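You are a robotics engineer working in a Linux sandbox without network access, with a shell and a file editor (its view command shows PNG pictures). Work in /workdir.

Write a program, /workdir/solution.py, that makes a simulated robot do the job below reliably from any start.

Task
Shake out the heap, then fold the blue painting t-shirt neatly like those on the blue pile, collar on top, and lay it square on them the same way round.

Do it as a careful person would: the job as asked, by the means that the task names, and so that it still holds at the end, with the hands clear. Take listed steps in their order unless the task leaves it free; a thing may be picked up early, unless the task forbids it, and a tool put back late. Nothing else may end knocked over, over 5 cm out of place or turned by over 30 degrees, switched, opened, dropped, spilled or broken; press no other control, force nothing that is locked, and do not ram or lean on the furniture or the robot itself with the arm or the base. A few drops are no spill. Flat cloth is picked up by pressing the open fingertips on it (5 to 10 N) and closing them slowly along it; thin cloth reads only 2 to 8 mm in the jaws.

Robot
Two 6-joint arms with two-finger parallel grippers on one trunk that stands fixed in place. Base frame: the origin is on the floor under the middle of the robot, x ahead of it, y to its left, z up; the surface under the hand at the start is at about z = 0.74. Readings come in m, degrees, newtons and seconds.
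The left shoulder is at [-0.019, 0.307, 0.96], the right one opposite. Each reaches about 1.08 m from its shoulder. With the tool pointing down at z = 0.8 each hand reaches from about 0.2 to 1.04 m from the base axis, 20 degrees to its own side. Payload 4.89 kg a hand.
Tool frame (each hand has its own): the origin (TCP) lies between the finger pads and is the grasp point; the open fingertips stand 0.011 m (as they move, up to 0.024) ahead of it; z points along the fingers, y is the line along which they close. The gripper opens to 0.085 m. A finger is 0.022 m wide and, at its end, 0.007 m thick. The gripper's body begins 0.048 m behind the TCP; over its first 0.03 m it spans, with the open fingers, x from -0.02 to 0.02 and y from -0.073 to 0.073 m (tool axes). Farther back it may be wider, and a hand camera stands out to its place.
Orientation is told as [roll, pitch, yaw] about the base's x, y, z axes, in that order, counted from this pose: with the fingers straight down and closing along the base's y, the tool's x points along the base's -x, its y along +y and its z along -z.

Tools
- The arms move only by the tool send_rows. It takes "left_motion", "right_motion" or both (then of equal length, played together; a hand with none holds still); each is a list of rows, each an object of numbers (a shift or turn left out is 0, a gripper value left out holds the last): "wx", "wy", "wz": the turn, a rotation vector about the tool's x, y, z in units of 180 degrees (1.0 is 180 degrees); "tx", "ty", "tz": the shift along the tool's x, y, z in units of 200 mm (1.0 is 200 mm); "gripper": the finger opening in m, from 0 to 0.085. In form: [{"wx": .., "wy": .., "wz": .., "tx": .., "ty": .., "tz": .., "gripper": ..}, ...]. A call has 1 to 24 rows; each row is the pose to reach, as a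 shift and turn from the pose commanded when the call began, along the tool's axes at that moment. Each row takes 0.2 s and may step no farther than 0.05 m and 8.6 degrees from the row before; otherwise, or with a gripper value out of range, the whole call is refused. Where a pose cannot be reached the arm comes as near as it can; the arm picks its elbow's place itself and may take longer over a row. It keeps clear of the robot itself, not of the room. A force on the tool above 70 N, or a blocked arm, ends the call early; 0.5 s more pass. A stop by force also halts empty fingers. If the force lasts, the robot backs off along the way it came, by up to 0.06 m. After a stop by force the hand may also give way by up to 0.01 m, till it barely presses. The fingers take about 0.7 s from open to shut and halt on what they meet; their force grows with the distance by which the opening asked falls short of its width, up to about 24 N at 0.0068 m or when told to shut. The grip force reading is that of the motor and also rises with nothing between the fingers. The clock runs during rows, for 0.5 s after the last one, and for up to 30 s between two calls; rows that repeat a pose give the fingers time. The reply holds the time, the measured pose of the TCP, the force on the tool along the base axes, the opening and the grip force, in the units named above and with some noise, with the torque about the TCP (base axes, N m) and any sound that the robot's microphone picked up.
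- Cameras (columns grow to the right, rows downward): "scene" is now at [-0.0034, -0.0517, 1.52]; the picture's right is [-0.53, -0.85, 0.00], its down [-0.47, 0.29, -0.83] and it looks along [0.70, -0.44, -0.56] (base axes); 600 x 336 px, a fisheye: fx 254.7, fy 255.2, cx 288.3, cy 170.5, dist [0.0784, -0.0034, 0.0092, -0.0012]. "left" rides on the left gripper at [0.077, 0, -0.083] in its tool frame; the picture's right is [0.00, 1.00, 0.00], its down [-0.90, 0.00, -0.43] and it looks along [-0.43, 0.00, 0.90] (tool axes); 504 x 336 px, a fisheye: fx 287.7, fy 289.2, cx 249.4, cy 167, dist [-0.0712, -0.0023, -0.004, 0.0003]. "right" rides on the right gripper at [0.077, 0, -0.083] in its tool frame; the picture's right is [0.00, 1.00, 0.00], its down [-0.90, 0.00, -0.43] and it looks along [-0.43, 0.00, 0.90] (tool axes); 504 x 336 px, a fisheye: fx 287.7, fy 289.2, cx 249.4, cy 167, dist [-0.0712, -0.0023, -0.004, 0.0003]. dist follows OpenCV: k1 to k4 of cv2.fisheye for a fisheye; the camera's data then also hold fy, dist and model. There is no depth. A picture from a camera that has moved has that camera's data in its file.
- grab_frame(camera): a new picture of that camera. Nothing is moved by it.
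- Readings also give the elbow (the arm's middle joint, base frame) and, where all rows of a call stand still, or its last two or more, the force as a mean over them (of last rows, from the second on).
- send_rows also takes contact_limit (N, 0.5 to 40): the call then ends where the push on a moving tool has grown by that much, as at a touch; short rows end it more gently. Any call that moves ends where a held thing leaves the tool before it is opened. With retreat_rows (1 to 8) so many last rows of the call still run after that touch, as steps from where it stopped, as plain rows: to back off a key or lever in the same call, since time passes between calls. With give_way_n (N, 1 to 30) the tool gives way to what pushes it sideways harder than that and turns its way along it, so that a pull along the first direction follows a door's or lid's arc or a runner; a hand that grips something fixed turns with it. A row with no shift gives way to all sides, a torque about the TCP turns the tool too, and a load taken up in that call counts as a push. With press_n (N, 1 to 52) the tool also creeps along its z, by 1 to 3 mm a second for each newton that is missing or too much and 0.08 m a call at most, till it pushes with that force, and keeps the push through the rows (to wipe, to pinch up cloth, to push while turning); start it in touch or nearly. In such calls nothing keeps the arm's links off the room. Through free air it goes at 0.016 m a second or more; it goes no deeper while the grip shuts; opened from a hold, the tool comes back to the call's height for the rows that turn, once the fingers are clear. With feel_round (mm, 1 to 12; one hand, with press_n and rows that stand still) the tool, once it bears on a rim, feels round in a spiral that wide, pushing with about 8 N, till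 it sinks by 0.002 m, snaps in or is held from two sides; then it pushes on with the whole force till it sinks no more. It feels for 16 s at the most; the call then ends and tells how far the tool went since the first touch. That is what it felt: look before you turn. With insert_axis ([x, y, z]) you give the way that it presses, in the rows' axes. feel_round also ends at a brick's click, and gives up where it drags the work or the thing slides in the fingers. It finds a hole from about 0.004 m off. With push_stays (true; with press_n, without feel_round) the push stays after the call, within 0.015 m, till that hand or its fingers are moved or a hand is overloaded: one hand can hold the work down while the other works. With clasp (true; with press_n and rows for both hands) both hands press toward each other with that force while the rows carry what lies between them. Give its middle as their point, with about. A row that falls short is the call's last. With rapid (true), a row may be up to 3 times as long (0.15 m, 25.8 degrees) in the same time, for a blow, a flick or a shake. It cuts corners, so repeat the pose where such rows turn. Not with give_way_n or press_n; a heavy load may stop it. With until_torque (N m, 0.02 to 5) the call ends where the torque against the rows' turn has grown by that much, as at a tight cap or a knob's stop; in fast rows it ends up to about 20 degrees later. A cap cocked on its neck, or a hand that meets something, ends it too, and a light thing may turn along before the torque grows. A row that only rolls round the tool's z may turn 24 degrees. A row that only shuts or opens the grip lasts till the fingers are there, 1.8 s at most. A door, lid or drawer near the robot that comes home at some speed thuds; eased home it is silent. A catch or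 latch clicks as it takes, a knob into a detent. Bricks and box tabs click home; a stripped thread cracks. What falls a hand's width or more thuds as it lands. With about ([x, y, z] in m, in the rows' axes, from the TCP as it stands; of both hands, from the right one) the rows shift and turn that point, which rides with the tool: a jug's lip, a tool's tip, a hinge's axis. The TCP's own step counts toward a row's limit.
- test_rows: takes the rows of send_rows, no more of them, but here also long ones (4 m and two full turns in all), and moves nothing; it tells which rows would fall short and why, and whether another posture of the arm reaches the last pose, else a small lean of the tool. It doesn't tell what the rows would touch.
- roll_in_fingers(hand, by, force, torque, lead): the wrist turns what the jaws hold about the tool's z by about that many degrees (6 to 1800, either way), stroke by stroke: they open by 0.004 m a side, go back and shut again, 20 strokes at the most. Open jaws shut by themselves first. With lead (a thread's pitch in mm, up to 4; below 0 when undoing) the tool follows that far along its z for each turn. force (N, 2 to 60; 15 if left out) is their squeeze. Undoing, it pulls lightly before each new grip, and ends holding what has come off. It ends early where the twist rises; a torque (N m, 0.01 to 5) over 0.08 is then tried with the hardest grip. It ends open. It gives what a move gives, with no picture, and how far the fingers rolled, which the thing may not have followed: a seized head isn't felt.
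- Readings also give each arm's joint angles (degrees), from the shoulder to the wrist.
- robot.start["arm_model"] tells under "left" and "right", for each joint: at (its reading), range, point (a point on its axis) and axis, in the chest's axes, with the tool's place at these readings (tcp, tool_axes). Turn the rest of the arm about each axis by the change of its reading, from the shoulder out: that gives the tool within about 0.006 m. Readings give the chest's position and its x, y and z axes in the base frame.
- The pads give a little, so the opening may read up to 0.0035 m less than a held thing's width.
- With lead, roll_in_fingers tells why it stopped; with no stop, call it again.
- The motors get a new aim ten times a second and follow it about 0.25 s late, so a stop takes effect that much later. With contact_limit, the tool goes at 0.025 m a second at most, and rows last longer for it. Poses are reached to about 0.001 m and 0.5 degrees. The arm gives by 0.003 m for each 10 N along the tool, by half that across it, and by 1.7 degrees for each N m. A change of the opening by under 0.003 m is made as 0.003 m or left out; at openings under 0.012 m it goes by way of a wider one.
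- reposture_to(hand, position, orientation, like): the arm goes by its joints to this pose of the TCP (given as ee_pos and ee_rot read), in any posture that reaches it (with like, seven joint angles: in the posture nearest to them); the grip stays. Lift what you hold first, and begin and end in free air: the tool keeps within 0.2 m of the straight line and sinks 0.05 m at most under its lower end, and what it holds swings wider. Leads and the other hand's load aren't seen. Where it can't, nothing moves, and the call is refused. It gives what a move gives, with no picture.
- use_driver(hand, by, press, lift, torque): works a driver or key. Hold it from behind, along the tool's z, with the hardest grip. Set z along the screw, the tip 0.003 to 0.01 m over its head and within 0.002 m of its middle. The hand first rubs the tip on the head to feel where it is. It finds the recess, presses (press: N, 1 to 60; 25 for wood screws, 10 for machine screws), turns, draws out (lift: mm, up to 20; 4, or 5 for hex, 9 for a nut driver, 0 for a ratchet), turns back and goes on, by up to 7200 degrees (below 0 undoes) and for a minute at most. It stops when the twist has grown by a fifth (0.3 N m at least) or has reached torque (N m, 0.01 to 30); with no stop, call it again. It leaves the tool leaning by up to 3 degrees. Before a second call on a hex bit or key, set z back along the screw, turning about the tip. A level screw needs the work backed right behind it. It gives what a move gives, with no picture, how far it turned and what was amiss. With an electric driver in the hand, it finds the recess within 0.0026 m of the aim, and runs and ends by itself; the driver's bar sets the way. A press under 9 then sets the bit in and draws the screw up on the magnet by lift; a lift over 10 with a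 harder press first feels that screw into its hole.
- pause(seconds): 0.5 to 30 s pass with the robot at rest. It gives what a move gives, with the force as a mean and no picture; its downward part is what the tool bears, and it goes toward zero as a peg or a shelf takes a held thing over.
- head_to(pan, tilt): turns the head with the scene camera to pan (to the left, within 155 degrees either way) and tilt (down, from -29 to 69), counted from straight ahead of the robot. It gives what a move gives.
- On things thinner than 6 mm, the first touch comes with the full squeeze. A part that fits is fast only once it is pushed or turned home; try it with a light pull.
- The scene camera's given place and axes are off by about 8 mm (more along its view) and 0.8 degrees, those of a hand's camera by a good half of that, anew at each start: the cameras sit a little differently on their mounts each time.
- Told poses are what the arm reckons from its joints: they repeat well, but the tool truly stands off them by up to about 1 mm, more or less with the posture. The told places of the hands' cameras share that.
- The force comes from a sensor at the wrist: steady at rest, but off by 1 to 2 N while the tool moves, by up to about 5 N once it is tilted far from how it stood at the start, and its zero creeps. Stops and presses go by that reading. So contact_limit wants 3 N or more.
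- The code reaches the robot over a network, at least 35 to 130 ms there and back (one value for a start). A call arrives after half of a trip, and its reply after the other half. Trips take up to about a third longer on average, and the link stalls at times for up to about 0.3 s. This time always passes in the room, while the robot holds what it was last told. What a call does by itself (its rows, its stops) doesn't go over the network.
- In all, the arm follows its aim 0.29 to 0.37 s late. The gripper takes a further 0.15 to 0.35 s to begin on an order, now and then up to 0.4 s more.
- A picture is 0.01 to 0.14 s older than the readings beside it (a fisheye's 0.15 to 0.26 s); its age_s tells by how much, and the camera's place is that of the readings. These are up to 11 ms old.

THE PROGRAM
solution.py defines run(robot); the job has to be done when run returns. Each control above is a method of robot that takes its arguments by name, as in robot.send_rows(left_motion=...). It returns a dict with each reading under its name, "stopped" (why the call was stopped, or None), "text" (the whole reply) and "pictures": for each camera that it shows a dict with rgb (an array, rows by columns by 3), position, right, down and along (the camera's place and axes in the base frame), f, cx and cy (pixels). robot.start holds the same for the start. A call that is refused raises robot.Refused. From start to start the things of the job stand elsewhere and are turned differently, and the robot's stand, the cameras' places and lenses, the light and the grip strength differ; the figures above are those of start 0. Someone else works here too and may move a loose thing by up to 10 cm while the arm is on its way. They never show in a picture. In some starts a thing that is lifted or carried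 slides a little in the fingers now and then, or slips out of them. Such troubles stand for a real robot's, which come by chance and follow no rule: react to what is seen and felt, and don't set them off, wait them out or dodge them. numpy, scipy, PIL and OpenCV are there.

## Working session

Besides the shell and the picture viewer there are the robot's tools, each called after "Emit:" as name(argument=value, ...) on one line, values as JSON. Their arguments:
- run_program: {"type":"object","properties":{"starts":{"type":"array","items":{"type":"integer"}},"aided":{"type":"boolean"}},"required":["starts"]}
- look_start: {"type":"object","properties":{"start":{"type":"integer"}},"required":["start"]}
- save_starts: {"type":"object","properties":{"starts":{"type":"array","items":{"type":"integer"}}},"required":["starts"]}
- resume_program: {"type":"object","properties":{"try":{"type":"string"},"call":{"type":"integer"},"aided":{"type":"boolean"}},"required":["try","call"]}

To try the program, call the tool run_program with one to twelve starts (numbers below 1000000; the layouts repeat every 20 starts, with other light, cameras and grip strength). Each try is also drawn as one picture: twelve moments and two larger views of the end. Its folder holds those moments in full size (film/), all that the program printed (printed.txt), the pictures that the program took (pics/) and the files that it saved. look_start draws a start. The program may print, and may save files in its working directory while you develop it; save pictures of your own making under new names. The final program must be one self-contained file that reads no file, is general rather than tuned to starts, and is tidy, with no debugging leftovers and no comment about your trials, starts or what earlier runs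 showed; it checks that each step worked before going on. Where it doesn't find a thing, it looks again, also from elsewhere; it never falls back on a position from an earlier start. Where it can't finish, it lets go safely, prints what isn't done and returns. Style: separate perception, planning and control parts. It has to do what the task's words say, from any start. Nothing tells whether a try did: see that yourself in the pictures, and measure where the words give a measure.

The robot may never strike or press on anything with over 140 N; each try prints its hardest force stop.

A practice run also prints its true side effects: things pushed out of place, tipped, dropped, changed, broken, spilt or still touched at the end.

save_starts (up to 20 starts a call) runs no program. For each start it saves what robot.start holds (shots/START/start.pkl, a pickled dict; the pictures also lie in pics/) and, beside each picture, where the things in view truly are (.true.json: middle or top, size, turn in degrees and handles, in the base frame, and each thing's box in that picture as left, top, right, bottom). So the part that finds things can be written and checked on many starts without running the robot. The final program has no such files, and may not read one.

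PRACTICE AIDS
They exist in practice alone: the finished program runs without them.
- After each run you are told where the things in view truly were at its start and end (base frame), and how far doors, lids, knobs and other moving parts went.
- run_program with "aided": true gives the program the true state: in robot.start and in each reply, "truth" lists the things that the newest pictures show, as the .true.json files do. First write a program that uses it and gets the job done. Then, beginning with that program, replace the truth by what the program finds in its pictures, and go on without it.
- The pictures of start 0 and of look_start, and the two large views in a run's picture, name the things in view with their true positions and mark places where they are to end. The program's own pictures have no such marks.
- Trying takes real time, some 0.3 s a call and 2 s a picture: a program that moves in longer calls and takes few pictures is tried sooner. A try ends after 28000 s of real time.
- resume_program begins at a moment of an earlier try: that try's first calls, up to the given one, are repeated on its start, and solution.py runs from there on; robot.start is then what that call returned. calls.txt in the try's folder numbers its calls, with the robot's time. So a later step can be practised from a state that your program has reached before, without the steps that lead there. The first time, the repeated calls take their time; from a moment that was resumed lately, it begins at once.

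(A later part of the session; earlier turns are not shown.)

```bash
cd /workdir && wc -l prog/*.py && cat prog/0_head.py prog/1_perception.py
```

```text
   64 prog/0_head.py
  294 prog/1_perception.py
  330 prog/2_planning.py
  214 prog/3_control.py
  185 prog/4_job.py
   50 prog/dev.py
    8 prog/variant.py
 1145 total
"""Shakes out a heaped t-shirt, folds it and lays it on the pile of its like.

Lengths are in metres and angles in degrees. Places on the table are (x, y) in
the base frame, and heights count from the table top.
"""
from dataclasses import dataclass

import cv2
import numpy as np
from scipy import ndimage, optimize
from scipy.spatial.transform import Rotation

TABLE_Z = 0.74
HANDS = ("left", "right")

# The cut of the shirt, lying flat.
BODY_WIDTH = 0.315
FULL_LENGTH = 0.43
PRINT_BAND = (0.19, 0.25)


class Setback(Exception):
    """A step did not come off; the scene has to be looked at afresh."""


class Lost(Exception):
    """The job cannot be finished."""


def unit(heading):
    return np.array([np.cos(np.radians(heading)), np.sin(np.radians(heading))])


def heading_of(vector):
    return float(np.degrees(np.arctan2(vector[1], vector[0])))


def wrap(angle, centre=0.0, period=360.0):
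    return (angle - centre + period / 2) % period - period / 2 + centre


class Frame:
    """Axes on the table: v runs along the heading, u to the left of it."""

    def __init__(self, origin, heading):
        self.origin = np.asarray(origin, float)
        self.heading = float(heading)
        self.u, self.v = unit(heading + 90), unit(heading)

    def at(self, u, v):
        return self.origin + np.multiply.outer(u, self.u) + np.multiply.outer(v, self.v)

    def local(self, place):
        offset = np.asarray(place) - self.origin
        return offset @ self.u, offset @ self.v

    def grid(self, us, vs):
        """Places for a map with a row for each v and a column for each u."""
        return self.at(*np.meshgrid(us, vs))

    def moved(self, u, v, turn=0.0):
        return Frame(self.at(u, v), self.heading + turn)


# ---------------------------------------------------------------- perception

CELL = 0.002
CHART_X = np.arange(0.2, 1.04, CELL)
CHART_Y = np.arange(-1.0, 0.22, CELL)
CHART = Frame((0, 0), 0).grid(CHART_Y, CHART_X)
CLOTH_HEIGHT = 0.004


class Camera:
    """A hand camera's picture; mount corrects its told place and axes."""

    def __init__(self, picture, mount=np.zeros(6)):
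        self.picture = picture
        axes = np.column_stack([picture[name] for name in ("right", "down", "along")])
        self.position = picture["position"] + axes @ mount[:3]
        self.axes = axes @ Rotation.from_rotvec(mount[3:]).as_matrix()

    def project(self, places, height):
        """Pixels of places at a height, and whether they are in plain view."""
        picture = self.picture
        level = np.broadcast_to(TABLE_Z + height, np.shape(places)[:-1])
        rays = (np.concatenate([places, level[..., None]], -1) - self.position) @ self.axes
        x, y, z = np.moveaxis(rays, -1, 0)
        radius = np.maximum(np.hypot(x, y), 1e-9)
        angle = np.arctan2(radius, z)
        scale = angle * np.polyval([*picture["dist"][::-1], 1], angle ** 2) / radius
        column = picture["f"] * x * scale + picture["cx"]
        row = picture["fy"] * y * scale + picture["cy"]
        rows, columns = picture["rgb"].shape[:2]
        framed = (angle < 1.1) & (column > 1) & (column < columns - 2) & (row > 1) & (row < rows - 2)
        behind_fingers = (y > 0.13 * z) & (np.abs(x) > 0.3 * z)
        return np.stack([column, row], -1), framed & ~behind_fingers

    def colours(self, places, height):
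        pixels, seen = self.project(places, height)
        rgb = cv2.remap(self.picture["rgb"], pixels.astype(np.float32), None, cv2.INTER_CUBIC)
        return rgb.astype(np.float32), seen


def is_blue(rgb):
    red, green, blue = np.moveaxis(cv2.GaussianBlur(rgb, (0, 0), 0.8), -1, 0)
    return (blue - red > 0.035 * (blue + red + 20)) & (blue - green > 0.005 * (blue + green + 20))


def disc(radius):
    size = 2 * round(radius / CELL) + 1
    return cv2.getStructuringElement(cv2.MORPH_ELLIPSE, (size, size))


def chart_cells(places):
    return ((places[..., ::-1] - [CHART_Y[0], CHART_X[0]]) / CELL).astype(np.float32)


class Patch:
    """A connected piece of blue cloth, as a map of the table."""

    def __init__(self, camera, mask, blue, seen):
        self.camera, self.mask = camera, mask
        self.printed = ndimage.binary_erosion(mask, iterations=2) & ~blue
        self.area = mask.sum() * CELL ** 2
        self.centre = CHART[mask].mean(0)
        self.whole = not (ndimage.binary_dilation(mask, iterations=3) & ~seen).any()
        contours, _ = cv2.findContours(mask.astype(np.uint8), cv2.RETR_EXTERNAL, cv2.CHAIN_APPROX_NONE)
        cells = max(contours, key=len)[:, 0]
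        self.outline = CHART[cells[:, 1], cells[:, 0]]

    def covers(self, places):
        return cv2.remap(self.mask.astype(np.float32), chart_cells(places), None, cv2.INTER_LINEAR) > 0.5


def find_patches(camera, height=CLOTH_HEIGHT, ignore=None):
    """The sizeable pieces of blue cloth in a picture, largest first."""
    rgb, seen = camera.colours(CHART, height)
    blue = is_blue(rgb) & seen
    if ignore is not None:
        blue &= ~ignore
    mask = cv2.morphologyEx(blue.astype(np.uint8), cv2.MORPH_CLOSE, disc(0.006))
    mask = ndimage.binary_fill_holes(mask).astype(np.uint8)
    labels, _ = ndimage.label(cv2.morphologyEx(mask, cv2.MORPH_OPEN, disc(0.004)))
    areas = np.bincount(labels.ravel())[1:] * CELL ** 2
    return [Patch(camera, labels == k + 1, blue, seen) for k in np.argsort(-areas) if areas[k] > 0.008]


def calibrate(pictures, mark, felt_height):
    """The camera's mount, from views of a print whose height has been felt."""
    search = np.arange(-0.09, 0.09, 0.001)
    grid = Frame(mark, 0).grid(search, search)
    mount, height = np.zeros(6), felt_height
    spots = [(90 + across, 90 + along) for across, along in ((-35, -10), (35, -10), (0, 20))]
    for _ in range(2):
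        cameras = [Camera(picture, mount) for picture in pictures]
        maps = [cv2.GaussianBlur(camera.colours(grid, height)[0], (0, 0), 1.5) for camera in cameras]
        sightings = []
        for spot, (column, row) in enumerate(spots):
            pattern = maps[0][row - 22:row + 23, column - 22:column + 23]
            for picture, camera, chart in zip(pictures, cameras, maps):
                score = cv2.matchTemplate(chart, pattern, cv2.TM_CCOEFF_NORMED)
                if score.max() > 0.8:
                    top, left = peak(score) + 22
                    place = mark + search[0] + 0.001 * np.array([top, left])
                    sightings.append((picture, spot, camera.project(place, height)[0]))
        if len(sightings) < 2 * len(pictures):
            return None

        def misses(guess):
            errors = [Camera(picture, guess[:6]).project(guess[7 + 2 * spot:9 + 2 * spot], guess[6])[0] - pixel
                      for picture, spot, pixel in sightings]
            priors = (guess[:7] - [0, 0, 0, 0, 0, 0, felt_height]) / ([0.004] * 3 + [0.007] * 3 + [0.0015])
            return np.concatenate([np.ravel(errors) / 0.6, priors])

        start = np.concatenate([mount, [height], *(grid[row, column] for column, row in spots)])
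        fit = optimize.least_squares(misses, start, loss="soft_l1", x_scale=0.01)
        mount, height = fit.x[:6], fit.x[6]
    return mount if np.median(np.abs(fit.fun[:-7])) < 2 else None


def peak(score):
    """Row and column of a map's highest point, to a fraction of a cell."""
    row, column = np.unravel_index(np.argmax(score), score.shape)
    padded = np.pad(score, 1, mode="edge")[row:row + 3, column:column + 3]
    shifts = [(line[2] - line[0]) / (2 * (2 * line[1] - line[0] - line[2]) + 1e-9)
              for line in (padded[:, 1], padded[1])]
    return np.array([row, column]) + shifts


@dataclass
class Folded:
    """A folded shirt or a pile of them; its frame heads from the middle to the collar."""
    frame: Frame
    width: float
    length: float
    height: float
    fill: float

    def corners(self, margin=0.0):
        u, v = self.width / 2 + margin, self.length / 2 + margin
        return self.frame.at(np.array([u, u, -u, -u]), np.array([v, -v, -v, v]))

    def silhouette(self, camera):
        """The part of the table's map that it takes up or hides."""
        foot = self.corners(0.012)
        above = camera.position[2] - TABLE_Z
        top = camera.position[:2] + (foot - camera.position[:2]) * above / (above - self.height)
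        hull = cv2.convexHull(chart_cells(np.vstack([foot, top])).round().astype(np.int32))
        return cv2.fillConvexPoly(np.zeros(CHART.shape[:2], np.uint8), hull, 1) > 0


def measure_folded(patch, heading, height):
    """The rectangle of a folded shirt whose collar lies roughly toward a heading."""
    centre, _, angle = cv2.minAreaRect(patch.outline.astype(np.float32))
    frame = Frame(centre, wrap(angle, heading, 90))
    for _ in range(2):
        edges = Edges(patch, frame)
        frame = frame.moved(*edges.midline(-0.08, 0.05))
    edges = Edges(patch, frame)
    left, right = edges.sides(-0.08, 0.05)
    near, far = np.nanpercentile(edges.near, 25), np.nanpercentile(edges.far, 92)
    width, length = left - right, far - near
    return Folded(frame.moved(0, (near + far) / 2), width, length, height, patch.area / (width * length))


class Edges:
    """How far a patch reaches in a frame: left and right at each v, near and far at each u."""

    def __init__(self, patch, frame):
        self.us, self.vs = np.arange(-0.3, 0.3, CELL), np.arange(-0.2, 0.55, CELL)
        mask = patch.covers(frame.grid(self.us, self.vs))
        self.right, self.left = self.ends(mask, self.us)
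        self.near, self.far = self.ends(mask.T, self.vs)

    @staticmethod
    def ends(mask, places):
        low, high = places[mask.argmax(1)], places[::-1][mask[:, ::-1].argmax(1)]
        return np.where(mask.any(1), [low - CELL / 2, high + CELL / 2], np.nan)

    def line(self, side, start, end):
        """Offset at v = 0 and slope of one side between two values of v."""
        use = (self.vs > start) & (self.vs < end) & np.isfinite(side)
        if use.sum() < 10:
            raise Setback("the cloth has no edge where one should be")
        vs, us = self.vs[use], side[use]
        half = len(vs) // 2
        slope = np.median((us[half:2 * half] - us[:half]) / (vs[half:2 * half] - vs[:half]))
        return np.median(us - slope * vs), slope

    def midline(self, start, end):
        """The shift and turn that put the frame midway between the sides."""
        offset, slope = np.mean([self.line(side, start, end) for side in (self.left, self.right)], 0)
        return offset, 0.0, np.degrees(np.arctan(slope))

    def sides(self, start, end):
        use = (self.vs > start) & (self.vs < end)
        return np.nanmedian(self.left[use]), np.nanmedian(self.right[use])

    def middle(self, end, half_width):
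        return np.nanmedian(end[np.abs(self.us) < half_width])


def find_hem(patch, width, headings):
    """Frame at the middle of a straight hem of that width with straight sides, and how well it fits."""
    cell, band = 0.004, 0.016
    us = np.arange(-round((width / 2 + band) / cell), round((width / 2 + band) / cell) + 1) * cell
    vs = np.arange(-band, 0.18, cell)
    depth = np.minimum(width / 2 - np.abs(us)[None], vs[:, None])
    pattern = (np.sign(depth) * (np.abs(depth) > 0.006) * (depth < band + 0.001)).astype(np.float32)
    pattern /= np.abs(pattern).sum()
    span = np.arange(-0.36, 0.36, cell)
    best, best_frame = -1.0, None
    for heading in headings:
        frame = Frame(patch.centre, heading)
        cloth = patch.covers(frame.grid(span, span)).astype(np.float32) * 2 - 1
        score = cv2.matchTemplate(cloth, pattern, cv2.TM_CCORR)
        if score.max() > best:
            row, column = np.unravel_index(np.argmax(score), score.shape)
            best, best_frame = score.max(), frame.moved(span[column] - us[0], span[row] - vs[0])
    return best_frame, best


class Laid:
    """A shirt lying with its hem straight; its frame heads from the middle of the hem to the collar."""

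    def __init__(self, patch, frame, fit):
        self.fit = fit
        for _ in range(2):
            frame = frame.moved(*Edges(patch, frame).midline(0.03, 0.2))
        edges = Edges(patch, frame)
        self.patch, self.frame = patch, frame.moved(0, edges.middle(edges.near, 0.07))
        self.edges = edges = Edges(patch, self.frame)
        self.width = np.subtract(*edges.sides(0.03, 0.2))
        self.length = np.nanmax(edges.far[np.abs(edges.us) < 0.08])
        u, v = self.frame.local(CHART[patch.printed])
        self.face_up = np.sum((np.abs(u) < 0.09) & (v > PRINT_BAND[0]) & (v < PRINT_BAND[1])) > 30
        self.u, self.v = self.frame.local(patch.outline)
        shoulders = np.interp([-0.085, 0.085], edges.us, edges.far)
        self.lies_open = self.length > FULL_LENGTH - 0.03 and shoulders.min() > self.length - 0.055

    def lies_at(self, frame):
        return (np.linalg.norm(self.frame.origin - frame.origin) < 0.035
                and abs(wrap(self.frame.heading - frame.heading)) < 9)

    def hem_at(self, u):
        return np.interp(u, self.edges.us, self.edges.near)

    def extreme(self, score, allowed):
        """The (u, v) of the outline where a score is highest."""
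        score = np.where(allowed, score, -np.inf)
        top = score > score.max() - 0.003
        return np.array([self.u[top].mean(), self.v[top].mean()])

    def hem_corner(self, side):
        return self.extreme(side * self.u - self.v, self.v < 0.1)

    def sleeve_tip(self, side):
        return self.extreme(side * self.u, self.v > 0.15)


def find_laid(patch, width, headings=range(0, 360, 3)):
    frame, fit = find_hem(patch, width, headings)
    shirt = Laid(patch, frame, fit) if fit > 0.8 else None
    return shirt if shirt is not None and abs(shirt.width - width) < 0.03 else None


class Draped:
    """The upper half of a strip that hangs off the pile; its frame lies between the collar's points."""

    def __init__(self, patch, pile):
        frame = pile.frame.moved(0, -pile.length / 2, 180)
        for _ in range(2):
            end = np.nanmax(Edges(patch, frame).far)
            frame = frame.moved(0, end)
            frame = frame.moved(*Edges(patch, frame).midline(-0.15, -0.05))
        self.frame = frame
        self.sides = Edges(patch, frame).sides(-0.06, -0.04)
        self.offset = pile.frame.local(frame.origin)


def follow_print(before, folded, after, near, height):
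    """Where a folded shirt seen in one picture lies in a later one, judged by its print."""
    us, vs = np.arange(-0.07, 0.071, CELL), np.arange(-0.085, 0.001, CELL)
    pattern = before.colours(folded.frame.grid(us, vs), folded.height)[0]
    reach = 0.06
    span_u = np.arange(us[0] - reach, us[-1] + reach, CELL)
    span_v = np.arange(vs[0] - reach, vs[-1] + reach, CELL)
    best, best_frame = -1.0, None
    for turn in range(-20, 21, 2):
        turned = near.moved(0, 0, turn)
        score = cv2.matchTemplate(after.colours(turned.grid(span_u, span_v), height)[0], pattern, cv2.TM_CCOEFF_NORMED)
        if score.max() > best:
            row, column = peak(score) * CELL - reach
            best, best_frame = score.max(), turned.moved(column, row)
    return best_frame if best > 0.5 else None
```

```bash
cd /workdir && cat prog/2_planning.py
```

```text
# ------------------------------------------------------------------ planning
#
# A spot is (x, y, height, yaw, lean x, lean y) of a hand's closed fingertips:
# they close along the heading yaw + 90 and point off the vertical by the lean.
# Tracks give each hand a list of spots, to be passed in step.

ARM_BASES = {"left": np.array([0.06, 0.42]), "right": np.array([0.06, -0.42])}
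SIDES = {"left": 1, "right": -1}
SHOULDER_Z = 0.96
ARM_OFFSET = 0.134
WRIST_LINK = 0.1
TIP_TO_WRIST = 0.266
TCP_TO_TIP = 0.024
MAX_STRETCH = 0.8
MAX_ROLL = 168
MAX_PINCH_LEAN = 28
SHELF_X, SHELF_Z = 0.72, 1.21
TABLE_LEFT = 0.115
POINTING_DOWN = np.diag([-1.0, 1.0, -1.0])

# Where both hands reach what each step needs: the left hand's places for shaking
# and at the ends of the strokes that lay the shirt out, and the hem for the folds.
WORK_PLACE = np.array([0.56, -0.45])
SHAKE_PLACE = np.array([0.55, -0.3])
LAY_ENDS = {"any": Frame((0.72, -0.3), 0), "away": Frame((0.79, -0.295), 3), "toward": Frame((0.36, -0.355), 188)}
SIDE_FOLD_FRAME = Frame((0.525, -0.32), -82)
DRAPE_FRAME = Frame((0.755, -0.38), 182)

EDGE_BITE = 0.008
CORNER_INSET = 0.022
SIDE_FOLD_SLACK = 0.014
HALF_FOLD_SLACK = 0.014
SPLAY = 12
DOUBLED_AT = 0.37
CORNER_SKEW = 20
CORNER_BACK = 0.042
CORNER_JAWS = 0.036
CORNER_LEAN = 4
CORNER_SPREAD = 0.003
FINAL_ROLL = 175
FINAL_SPLAY = 45
SLEEVE_GRIP = 0.155
SLEEVE_PATH = ((0, 0, 0.002, 0), (0.005, 0.012, 0.085, 45), (0.015, 0.003, 0.04, 45), (0.005, 0, 0.008, 25))


def spot(place, height, closing, lean=(0.0, 0.0)):
    return np.array([*place, height, closing - 90, *lean], float)


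def raised(spots, height):
    return spots + np.array([0, 0, height, 0, 0, 0])


def outward(hand, place):
    """Heading of the plane in which the arm bends when its wrist is over a place."""
    offset = place[:2] - ARM_BASES[hand]
    skew = np.arcsin(ARM_OFFSET / max(np.linalg.norm(offset), 1.1 * ARM_OFFSET))
    return heading_of(offset) + SIDES[hand] * np.degrees(skew)


def lean_rotation(lean):
    return Rotation.from_rotvec(np.radians(lean) @ np.array([[0, -1, 0], [1, 0, 0]]))


def lean_to_reach(hand, tip, lean, direction, limit):
    """The lean, grown toward a direction just enough to let the arm reach a point and stay off the shelf."""
    leans = lean + np.outer(np.arange(0.0, 70.0, 0.25), direction)
    along = lean_rotation(leans).apply([0, 0, -1])
    wrist = tip - TIP_TO_WRIST * along
    out = np.sqrt(np.maximum(np.sum((wrist[:, :2] - ARM_BASES[hand]) ** 2, 1) - ARM_OFFSET ** 2, 0))
    slant = np.arctan2(along[:, :2] @ unit(outward(hand, tip)), -along[:, 2])
    stretch = np.hypot(out - WRIST_LINK * np.cos(slant), wrist[:, 2] - SHOULDER_Z - WRIST_LINK * np.sin(slant))
    works = (stretch <= MAX_STRETCH) & ((wrist[:, 0] < SHELF_X) | (wrist[:, 2] < SHELF_Z))
    first = works.argmax()
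    return leans[first] if works[first] and (first == 0 or np.linalg.norm(leans[first]) <= limit) else None


def tool_pose(hand, spot):
    """TCP and tool axes for a spot. Near the table the hand leans, if it can, with both fingertips level."""
    tip, height, yaw = np.append(spot[:2], TABLE_Z + spot[2]), spot[2], spot[3]
    out = outward(hand, tip)
    askew = wrap(yaw - out, 0, 180)
    level = np.interp(abs(askew), [55, 75], [1, 0]) * np.interp(height, [0.02, 0.1], [1, 0])
    limit = np.interp(height, [0.0, 0.2], [34, 65])
    for share in (level, level / 2, 0):
        lean = lean_to_reach(hand, tip, spot[4:], unit(out + share * askew), limit)
        if lean is not None:
            axes = (lean_rotation(lean) * Rotation.from_euler("z", yaw, degrees=True)).as_matrix() @ POINTING_DOWN
            return tip - TCP_TO_TIP * axes[:, 2] + [0, 0, fingertip_dip(axes)], axes
    raise Setback(f"the {hand} hand does not reach there")


def spot_at(hand, position, axes):
    """The spot of a hand with this TCP and these tool axes."""
    tip, along = position + TCP_TO_TIP * axes[:, 2], axes[:, 2]
    lean = np.degrees(np.arccos(min(-along[2], 1))) * unit(heading_of(along))
    yaw = heading_of(-lean_rotation(lean).inv().apply(axes[:, 0]))
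    roll = wrist_roll(hand, position, axes, yaw)
    return spot(tip[:2], tip[2] - TABLE_Z - fingertip_dip(axes), yaw + 90 + wrap(roll) - roll, lean)


def fingertip_dip(axes):
    """How far the lowest corner of leaning fingertips lies under their middle."""
    return 0.011 * abs(axes[2, 0]) + 0.007 * abs(axes[2, 1])


def level_closing(hand, place, closing):
    """The closing line nearest to a wanted one with which both fingertips can press on a place, or None."""
    for turn in sorted(range(-90, 91, 10), key=abs):
        try:
            _, axes = tool_pose(hand, spot(place, 0.0, closing + turn))
        except Setback:
            continue
        if abs(axes[2, 1]) < 0.05 and -axes[2, 2] > np.cos(np.radians(MAX_PINCH_LEAN)):
            return closing + turn
    return None


def wrist_roll(hand, position, axes, yaw):
    """The angle of the arm's last joint in a pose."""
    out = outward(hand, position + (TCP_TO_TIP - TIP_TO_WRIST) * axes[:, 2])
    zero = np.cross(axes[:, 2], [*unit(out + 90), 0])
    return wrap(heading_of(-zero @ axes), yaw - out)


def orient(tracks):
    """The tracks with each hand turned by half turns so that its wrist has room and its camera is clear."""
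    poses = {hand: [tool_pose(hand, spot) for spot in track] for hand, track in tracks.items()}
    oriented = {}
    for hand, track in tracks.items():
        others = [poses[other] for other in tracks if other != hand]
        wrist_rolls = np.array([wrist_roll(hand, *pose, spot[3]) for pose, spot in zip(poses[hand], track)])
        choices = []
        for half_turns in range(-4, 5):
            option = np.array(track) + [0, 0, 0, 180 * half_turns, 0, 0]
            rolls = np.abs(wrist_rolls + 180 * half_turns)
            if rolls.max() < MAX_ROLL:
                cameras = [position + axes @ [0.09 * (-1) ** half_turns, 0, -0.08] for position, axes in poses[hand]]
                choices.append((camera_risk(cameras, others) + rolls.mean() / 1e4, option))
        if not choices:
            raise Setback(f"the {hand} wrist cannot turn that far")
        oriented[hand] = min(choices, key=lambda choice: choice[0])[1]
    return oriented


def camera_risk(cameras, other_tracks):
    """By how much a camera comes too near to the table or to the other hand."""
    risks = [TABLE_Z + 0.075 - camera[2] for camera in cameras]
    for track in other_tracks:
        risks += [0.16 - np.linalg.norm(position - 0.08 * axes[:, 2] - camera)
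                  for camera, (position, axes) in zip(cameras, track)]
    return max(0.0, *risks)


def far_ends(patch):
    """Grips just inside the two points of a heap's outline that lie farthest apart."""
    hull = cv2.convexHull(patch.outline.astype(np.float32))[:, 0]
    apart = np.linalg.norm(hull[:, None] - hull[None], axis=-1)
    return hull[list(np.unravel_index(apart.argmax(), apart.shape))]


def inside(patch, corner, depth):
    """A place on the cloth a little in from a corner of its outline."""
    cloth = CHART[patch.mask]
    inward = cloth[np.linalg.norm(cloth - corner, axis=1) < 0.035].mean(0) - corner
    return corner + depth * inward / np.linalg.norm(inward)


class Hold:
    """Two hands holding the shirt up by two corners, and the stroke that lays it down."""

    def __init__(self, grips, drop, end):
        self.grips = dict(zip(HANDS, sorted(grips, key=lambda place: -place @ unit(100))))
        self.drop, self.end = drop, end
        self.line = wrap(end.heading + 90, 90, 180)
        apart = self.grips["left"] - self.grips["right"]
        self.span = np.linalg.norm(apart)
        line = wrap(heading_of(apart), self.line)
        closings = {hand: level_closing(hand, grip, line + 90) for hand, grip in self.grips.items()}
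        if None in closings.values():
            raise Setback("a corner of the shirt is out of reach")
        self.closings = {hand: closing - line + self.line for hand, closing in closings.items()}
        rest = [self.at(SHAKE_PLACE, drop + 0.05, self.span), *self.stations(self.span)]
        tracks = orient({hand: [spot(grip, 0.002, closings[hand]), *(spots[hand] for spots in rest)]
                         for hand, grip in self.grips.items()})
        self.pinch = {hand: track[0] for hand, track in tracks.items()}
        self.closings = {hand: track[-1][3] + 90 for hand, track in tracks.items()}

    def at(self, place, height, span):
        places = {"left": place, "right": place - span * unit(self.line)}
        return {hand: spot(places[hand], height, self.closings[hand]) for hand in HANDS}

    def middle_when_laid(self, span):
        return self.end.at(0, -self.drop / 2) - span / 2 * unit(self.line)

    def aloft(self, span):
        return self.at(SHAKE_PLACE, self.drop + 0.05, span)

    def stations(self, span):
        """The stroke: the lower edge touches down on the move, and the rest is drawn out ahead of it."""
        back = 0.95 * (self.drop - 0.04)
        return [self.at(self.end.at(0, -short), height, span)
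                for short, height in ((back + 0.035, self.drop + 0.02), (back, self.drop - 0.04), (0.0, 0.018))]

    def lift(self, span):
        return {hand: [raised(self.pinch[hand], 0.12), self.aloft(span)[hand]] for hand in HANDS}

    def stroke(self, span):
        return {hand: [spots[hand] for spots in self.stations(span)] for hand in HANDS}


def plan_hem_hold(shirt, bite):
    """The hold by the hem's corners that lays the shirt out face down."""
    grips = [inside(shirt.patch, shirt.frame.at(*shirt.hem_corner(side)), bite) for side in (1, -1)]
    left, right = sorted(grips, key=lambda place: -place @ unit(100))
    top_faces_robot = shirt.frame.v @ unit(heading_of(left - right) + 90) > 0
    return Hold(grips, FULL_LENGTH + 0.01, LAY_ENDS["away" if top_faces_robot != shirt.face_up else "toward"])


def frames_between(start, end, count):
    turn = wrap(end.heading - start.heading)
    return [Frame(start.origin + share * (end.origin - start.origin), start.heading + share * turn)
            for share in np.linspace(0, 1, count)]


def clear_of(pile, frame, half_width):
    """A shirt's frame, shifted to the right as far as its hem needs to pass the pile."""
    near, right = pile.corners(0.015).min(0)
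    hem = frame.at(np.linspace(-half_width, half_width, 9), 0.0)
    excess = np.minimum(hem[:, 1] - right, hem[:, 0] - near + 0.02).max()
    return Frame(frame.origin - [0, max(excess, 0)], frame.heading)


def plan_slide(shirt, goal, pile):
    """Tracks for two hands pressing on the shirt's leading corners to move it to another frame."""
    turn = wrap(goal.heading - shirt.frame.heading)
    lead, reach = -np.sign(turn) or 1, shirt.width / 2 - 0.035
    middles = frames_between(*(frame.moved(0, FULL_LENGTH / 2) for frame in (shirt.frame, goal)), 3 + round(abs(turn) / 6))
    frames = [shirt.frame] + [clear_of(pile, middle.moved(0, -FULL_LENGTH / 2), shirt.width / 2) for middle in middles[1:]]
    for side in (lead, -lead):
        for v in (0.035, 0.08, 0.13):
            points = {"left": (side * reach, v), "right": (-side * 0.9 * reach, 0.345)}
            if all(level_closing(hand, step.at(*point), 0) is not None
                   for hand, point in points.items() for step in frames):
                return orient({hand: [spot(step.at(*point), 0.004, step.heading + 90) for step in frames]
                               for hand, point in points.items()})
    raise Setback("the hem is out of the left hand's reach")


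def plan_sleeve_lift(shirt, side, bite):
    """The track that lifts a sleeve by its shoulder, so that a cuff rolled under it falls out."""
    u, out = side * SLEEVE_GRIP, side * shirt.frame.u
    v = np.interp(u, shirt.edges.us, shirt.edges.far) - bite
    closing = shirt.frame.heading + side * 25
    return orient({"right": [spot(shirt.frame.at(u - side * inward, v - back), height, closing, lean * out)
                             for inward, back, height, lean in SLEEVE_PATH]})


def arc(start, end, closing, landing, lean=(0.0, 0.0), steps=8):
    """The track that folds a pinched edge over from start to end."""
    radius = np.linalg.norm(end - start) / 2
    return [spot(start + (end - start) * (1 - np.cos(angle)) / 2,
                 0.003 + 0.9 * radius * np.sin(angle) + (landing - 0.003) * angle / np.pi, closing, lean)
            for angle in np.linspace(0, np.pi, steps + 1)]


def plan_side_fold(shirt, side, crease, bite):
    """Tracks that fold one side, hem corner and sleeve together, over at a distance from the middle."""
    corner, tip = shirt.hem_corner(side), shirt.sleeve_tip(side)
    points = {"left": corner + [-side * bite, 0.016], "right": tip + [-side * (bite + 0.004), 0]}
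    return orient({hand: arc(shirt.frame.at(u, v), shirt.frame.at(side * (2 * crease + SIDE_FOLD_SLACK) - u, v),
                             shirt.frame.heading + 90, landing=0.008 if hand == "left" else 0.012)
                   for hand, (u, v) in points.items()})


def plan_drape(strip, pile, length, bite):
    """Tracks that take the strip by its hem and lay its lower half on the pile, in line with it.

    The hem is first doubled back, so that the strip is short enough to be slid in front of the pile.
    """
    reach = strip.width / 2 - CORNER_INSET
    fold = strip.frame.moved(0, (DOUBLED_AT + bite + HALF_FOLD_SLACK) / 2)
    held = DOUBLED_AT - strip.frame.local(fold.origin)[1]
    front = pile.frame.moved(0, -pile.length / 2 - 0.03, 180)
    front = front.moved(max(front.at(-strip.width / 2, 0.21)[1] - TABLE_LEFT, 0), 0)
    gate = Frame((min(fold.origin[0], pile.corners()[:, 0].min() - 0.025), fold.origin[1] + 0.04), 180)
    way = [gate, *frames_between(gate, front, 4)[1:]]
    hem = strip.length - HALF_FOLD_SLACK - 1.5 * length
    tracks = {}
    for hand, side in SIDES.items():
        u, lean = -side * reach, SPLAY * side * strip.frame.u
        back = arc(strip.frame.at(u, strip.hem_at(u) + bite), fold.at(u, held), fold.heading, 0.012, lean)
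        across = [spot(frame.at(u, held), 0.012, wrap(frame.heading, fold.heading), lean) for frame in way]
        forth = arc(front.at(u, held), pile.frame.at(-u, hem - bite), wrap(front.heading, fold.heading), pile.height + 0.008, lean)
        tracks[hand] = back + across + forth[1:]
    tracks = orient(tracks)
    parts = slice(len(back)), slice(len(back) - 1, len(back) + len(way)), slice(len(back) + len(way), None)
    return [{hand: track[part] for hand, track in tracks.items()} for part in parts]


def plan_last_fold(top, pile, length, bite):
    """Tracks that fold the shoulders over onto the pile; the hands lean apart and roll, so that the collar turns too.

    Each begins with the place of the open jaws and the place where they have shut.
    """
    skew = np.radians(CORNER_SKEW)
    beyond = CORNER_BACK + bite * np.sin(skew)
    left, right = top.sides
    reach = (left - right) / 2 - bite * np.cos(skew)
    source = top.frame.moved((left + right) / 2, -beyond, 180)
    target = pile.frame.moved(0, length / 2 - beyond)
    radius = np.linalg.norm(target.origin - source.origin) / 2
    tracks = {}
    for hand, side in SIDES.items():
        closing = source.heading + side * (90 + CORNER_SKEW)
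        grip, lean = source.at(side * reach, 0), -CORNER_LEAN * unit(closing)
        track = [spot(grip + CORNER_JAWS / 2 * unit(closing), 0.0, closing, lean), spot(grip, 0.0, closing, lean)]
        for angle in np.linspace(0, 180, 9)[1:]:
            share, roll = (1 - np.cos(np.radians(angle))) / 2, angle * FINAL_ROLL / 180
            frame = Frame(source.origin + share * (target.origin - source.origin),
                          source.heading + share * wrap(target.heading - source.heading))
            height = 0.92 * radius * np.sin(np.radians(angle)) + (pile.height + 0.02) * np.sqrt(share)
            outward_line = frame.heading + side * (90 + CORNER_SKEW * (1 - roll / 90))
            splay = np.interp(angle, [0, 45, 90, 180], [CORNER_LEAN, 50, 62, FINAL_SPLAY])
            track.append(spot(frame.at(side * (reach + CORNER_SPREAD * share), 0), height,
                              outward_line + side * roll, -splay * unit(outward_line)))
        tracks[hand] = track
    return orient(tracks)
```

```bash
cd /workdir && cat prog/3_control.py
```

```text
# ------------------------------------------------------------------- control

OPEN = 0.085
PARKED = {"left": spot((0.42, 0.34), 0.33, 90), "right": spot((0.5, -0.62), 0.36, 90)}
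PINCH_FORCE = 6
SLIDE_FORCE = 5
EMPTY_GAP = 0.001


class Hands:
    """Moves the two hands from spot to spot and works their fingers."""

    def __init__(self, robot):
        self.robot = robot
        self.reading = robot.start
        self.holding = set()

    def pose(self, hand):
        turn = Rotation.from_euler("xyz", self.reading[f"{hand}_ee_rot"], degrees=True)
        return np.array(self.reading[f"{hand}_ee_pos"]), turn.as_matrix() @ POINTING_DOWN

    def spot(self, hand):
        return spot_at(hand, *self.pose(hand))

    def grips_cloth(self, hand):
        return self.reading[f"{hand}_finger_gap"] >= EMPTY_GAP

    def send(self, rows, **options):
        self.reading = self.robot.send_rows(**{f"{hand}_motion": motion for hand, motion in rows.items()}, **options)
        if self.reading["stopped"]:
            raise Setback(self.reading["stopped"])
        if any("out of reach" in name for name in self.reading):
            raise Setback("a hand fell short of its aim")
        if not all(map(self.grips_cloth, self.holding)):
            raise Setback("the cloth is not in the fingers")

    def row(self, hand, pose):
        position, axes = self.pose(hand)
        shift = axes.T @ (pose[0] - position) / 0.2
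        turn = Rotation.from_matrix(axes.T @ pose[1]).as_rotvec() / np.pi
        return dict(zip(("tx", "ty", "tz", "wx", "wy", "wz"), map(float, [*shift, *turn])))

    def go(self, tracks, gap=None, rest=0, rapid=False, **options):
        """Takes the hands along their tracks in step, and keeps them at the end for some rows."""
        limits = np.array([0.115, 21] if rapid else [0.04, 7.2])
        last = {hand: self.spot(hand) for hand in tracks}
        poses = {hand: [self.pose(hand)] for hand in tracks}
        for stop in zip(*tracks.values()):
            stop = dict(zip(tracks, stop))
            count = max(steps_between(poses[hand][-1], tool_pose(hand, stop[hand]), *limits) for hand in tracks)
            for share in np.linspace(0, 1, count + 1)[1:]:
                goals = {hand: tool_pose(hand, last[hand] + share * (stop[hand] - last[hand])) for hand in tracks}
                parts = max(steps_between(poses[hand][-1], goals[hand], *1.1 * limits) for hand in tracks)
                for hand in tracks:
                    poses[hand] += poses_between(poses[hand][-1], goals[hand], parts)
            last = stop
        poses = {hand: way[1:] + way[-1:] * rest for hand, way in poses.items()}
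        fingers = {} if gap is None else {"gripper": gap}
        for first in range(0, len(next(iter(poses.values()))), 24):
            self.send({hand: [{**self.row(hand, pose), **fingers} for pose in way[first:first + 24]]
                       for hand, way in poses.items()}, rapid=rapid, **options)

    def move(self, spots, **options):
        self.go({hand: [spot] for hand, spot in spots.items()}, **options)

    def touch_down(self, spots, gap, clearance=0.06):
        self.move({hand: raised(spot, clearance) for hand, spot in spots.items()}, gap=gap, rapid=True)
        self.go({hand: [raised(spot, 0.012), spot] for hand, spot in spots.items()})

    def draw_back(self, hands, distance=0.05):
        """Takes the hands off the cloth along their fingers."""
        spots = {}
        for hand in hands:
            position, axes = self.pose(hand)
            spots[hand] = spot_at(hand, position - distance * axes[:, 2], axes)
        self.move(spots)

    def pinch(self, spots, width=0.03, clearance=0.06):
        """Presses the open fingertips on the cloth and closes them along it."""
        self.touch_down(spots, width, clearance)
        self.holding |= set(spots)
        self.send({hand: [{"gripper": width}] * 2 + [{"gripper": 0.0}] for hand in spots}, press_n=PINCH_FORCE)

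    def gather(self, tracks, width):
        """Pins the cloth with the inner fingers and sweeps its edges up against them with the outer ones."""
        self.touch_down({hand: track[0] for hand, track in tracks.items()}, width)
        self.holding |= set(tracks)
        shares = np.r_[np.zeros(4), np.linspace(0, 1, 6), np.ones(3)]
        rows = {}
        for hand, track in tracks.items():
            position, axes = self.pose(hand)
            shift = np.append(track[1][:2] - track[0][:2], 0)
            rows[hand] = [{**self.row(hand, (position + moved * shift, axes)), "gripper": float(width * (1 - shut))}
                          for moved, shut in zip(shares, shares[1:])]
        self.send(rows, press_n=PINCH_FORCE)

    def release(self, width=0.03):
        hands, self.holding = self.holding, set()
        if hands:
            self.send({hand: [{"gripper": width}] for hand in hands})
            self.draw_back(hands)

    def carry(self, tracks, **options):
        """Pinches the cloth at the start of the tracks and lets it go at their end."""
        self.pinch({hand: track[0] for hand, track in tracks.items()}, **options)
        self.go({hand: track[1:] for hand, track in tracks.items()})
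        self.release()

    def slide(self, tracks):
        """Presses the fingertips on the cloth and takes it along."""
        self.touch_down({hand: track[0] for hand, track in tracks.items()}, 0.012)
        self.press_along(tracks)
        self.draw_back(tracks)

    def press_along(self, tracks):
        self.go({hand: [track[0], track[0], *track] for hand, track in tracks.items()}, press_n=SLIDE_FORCE)

    def feel_height(self, hand, place, at_most):
        self.touch_down({hand: spot(place, at_most, 90)}, 0.012, 0.03)
        self.send({hand: [{"tz": 0.0}] * 20}, press_n=3)
        height = self.spot(hand)[2]
        self.draw_back([hand])
        return height

    def tension(self, line):
        """How hard the hands are drawn toward each other along a heading."""
        return np.subtract(self.reading["right_mean force"], self.reading["left_mean force"])[:2] @ unit(line) / 2

    def shake(self, spots):
        self.go({hand: [spot, *[raised(spot, 0.07), spot] * 3] for hand, spot in spots.items()}, rest=3, rapid=True)


def steps_between(start, end, step, turn):
    angle = np.degrees(Rotation.from_matrix(start[1].T @ end[1]).magnitude())
    return 1 + int(max(np.linalg.norm(end[0] - start[0]) / step, angle / turn))


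def poses_between(start, end, count):
    turn = Rotation.from_matrix(start[1].T @ end[1]).as_rotvec()
    return [(start[0] + share * (end[0] - start[0]), start[1] @ Rotation.from_rotvec(share * turn).as_matrix())
            for share in np.linspace(0, 1, count + 1)[1:]]


class Eyes:
    """Looks at the table with the right hand's camera."""

    def __init__(self, robot, hands):
        self.robot, self.hands = robot, hands
        self.mount = np.zeros(6)
        self.pile = self.pile_seen_by = None
        self.shirt_place = None

    def picture(self, place, height, ahead=0.08, aside=0.0, yaw=0.0):
        """A picture with a place that far ahead of the fingertips and to their left."""
        viewpoint = spot(Frame(place, yaw).at(-aside, -ahead), height, yaw + 90)
        self.hands.move({"left": PARKED["left"], "right": viewpoint}, gap=OPEN, rest=2, rapid=True)
        return self.robot.grab_frame(camera="right")["pictures"]["right"]

    def camera(self, *view, **options):
        return Camera(self.picture(*view, **options), self.mount)

    def survey(self):
        """Finds the pile and the heap, and corrects the camera's mount with views of the pile's print."""
        for place in ((0.53, -0.25), (0.66, -0.1), (0.66, -0.45), (0.5, 0.0)):
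            patches = find_patches(self.camera(place, 0.46), 0.03)
            printed = max(patches, key=lambda patch: patch.printed.sum(), default=None)
            if printed is None or printed.printed.sum() < 100:
                continue
            mark = CHART[printed.printed].mean(0)
            height = self.hands.feel_height("right", mark + 0.02 * unit(heading_of(printed.centre - mark)), 0.065)
            views = ((0.24, 0.0, 0.0, 0), (0.44, 0.18, 0.15, 0), (0.44, 0.04, -0.2, 0),
                     (0.28, 0.06, 0.0, 65), (0.2, 0.08, 0.06, -55))
            mount = calibrate([self.picture(mark, *view) for view in views], mark, height)
            if mount is not None:
                self.mount = mount
                others = [patch.centre for patch in patches if patch is not printed]
                self.shirt_place = others[0] if others else WORK_PLACE
                self.find_pile(printed.centre, height)
                return
        raise Setback("the pile of folded shirts is not to be seen")

    def find_pile(self, place, height):
        for look_height in (0.24, 0.32, 0.42):
            patches = find_patches(self.camera(place, look_height, 0.03), height)
            if patches:
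                patch = min(patches, key=lambda patch: np.linalg.norm(patch.centre - place))
                place = patch.centre
                if patch.whole and patch.printed.sum() > 100:
                    pile = measure_folded(patch, heading_of(patch.centre - CHART[patch.printed].mean(0)), height)
                    if pile.fill > 0.85:
                        self.pile, self.pile_seen_by = pile, patch.camera
                        return
        raise Setback("the pile of folded shirts is not to be seen")

    def shirt(self, look_height=0.46, ahead=0.11, height=CLOTH_HEIGHT):
        """The shirt that is being folded, looked for where it was left and then all over the table."""
        place, patch = self.shirt_place, None
        search = [np.array([0.62, y]) for y in (-0.45, -0.1, -0.7)]
        for _ in range(6):
            camera = self.camera(np.clip(place, [0.33 + ahead, -0.8], [0.75, 0.05]), look_height, ahead)
            patches = find_patches(camera, height, self.pile.silhouette(camera))
            look_height, ahead = 0.52, 0.11
            if patches:
                patch, place = patches[0], patches[0].centre
                if patch.whole:
                    break
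            elif search:
                place = search.pop(0)
        if patch is None:
            raise Lost("the shirt is not to be seen")
        self.shirt_place = patch.centre
        return patch
```

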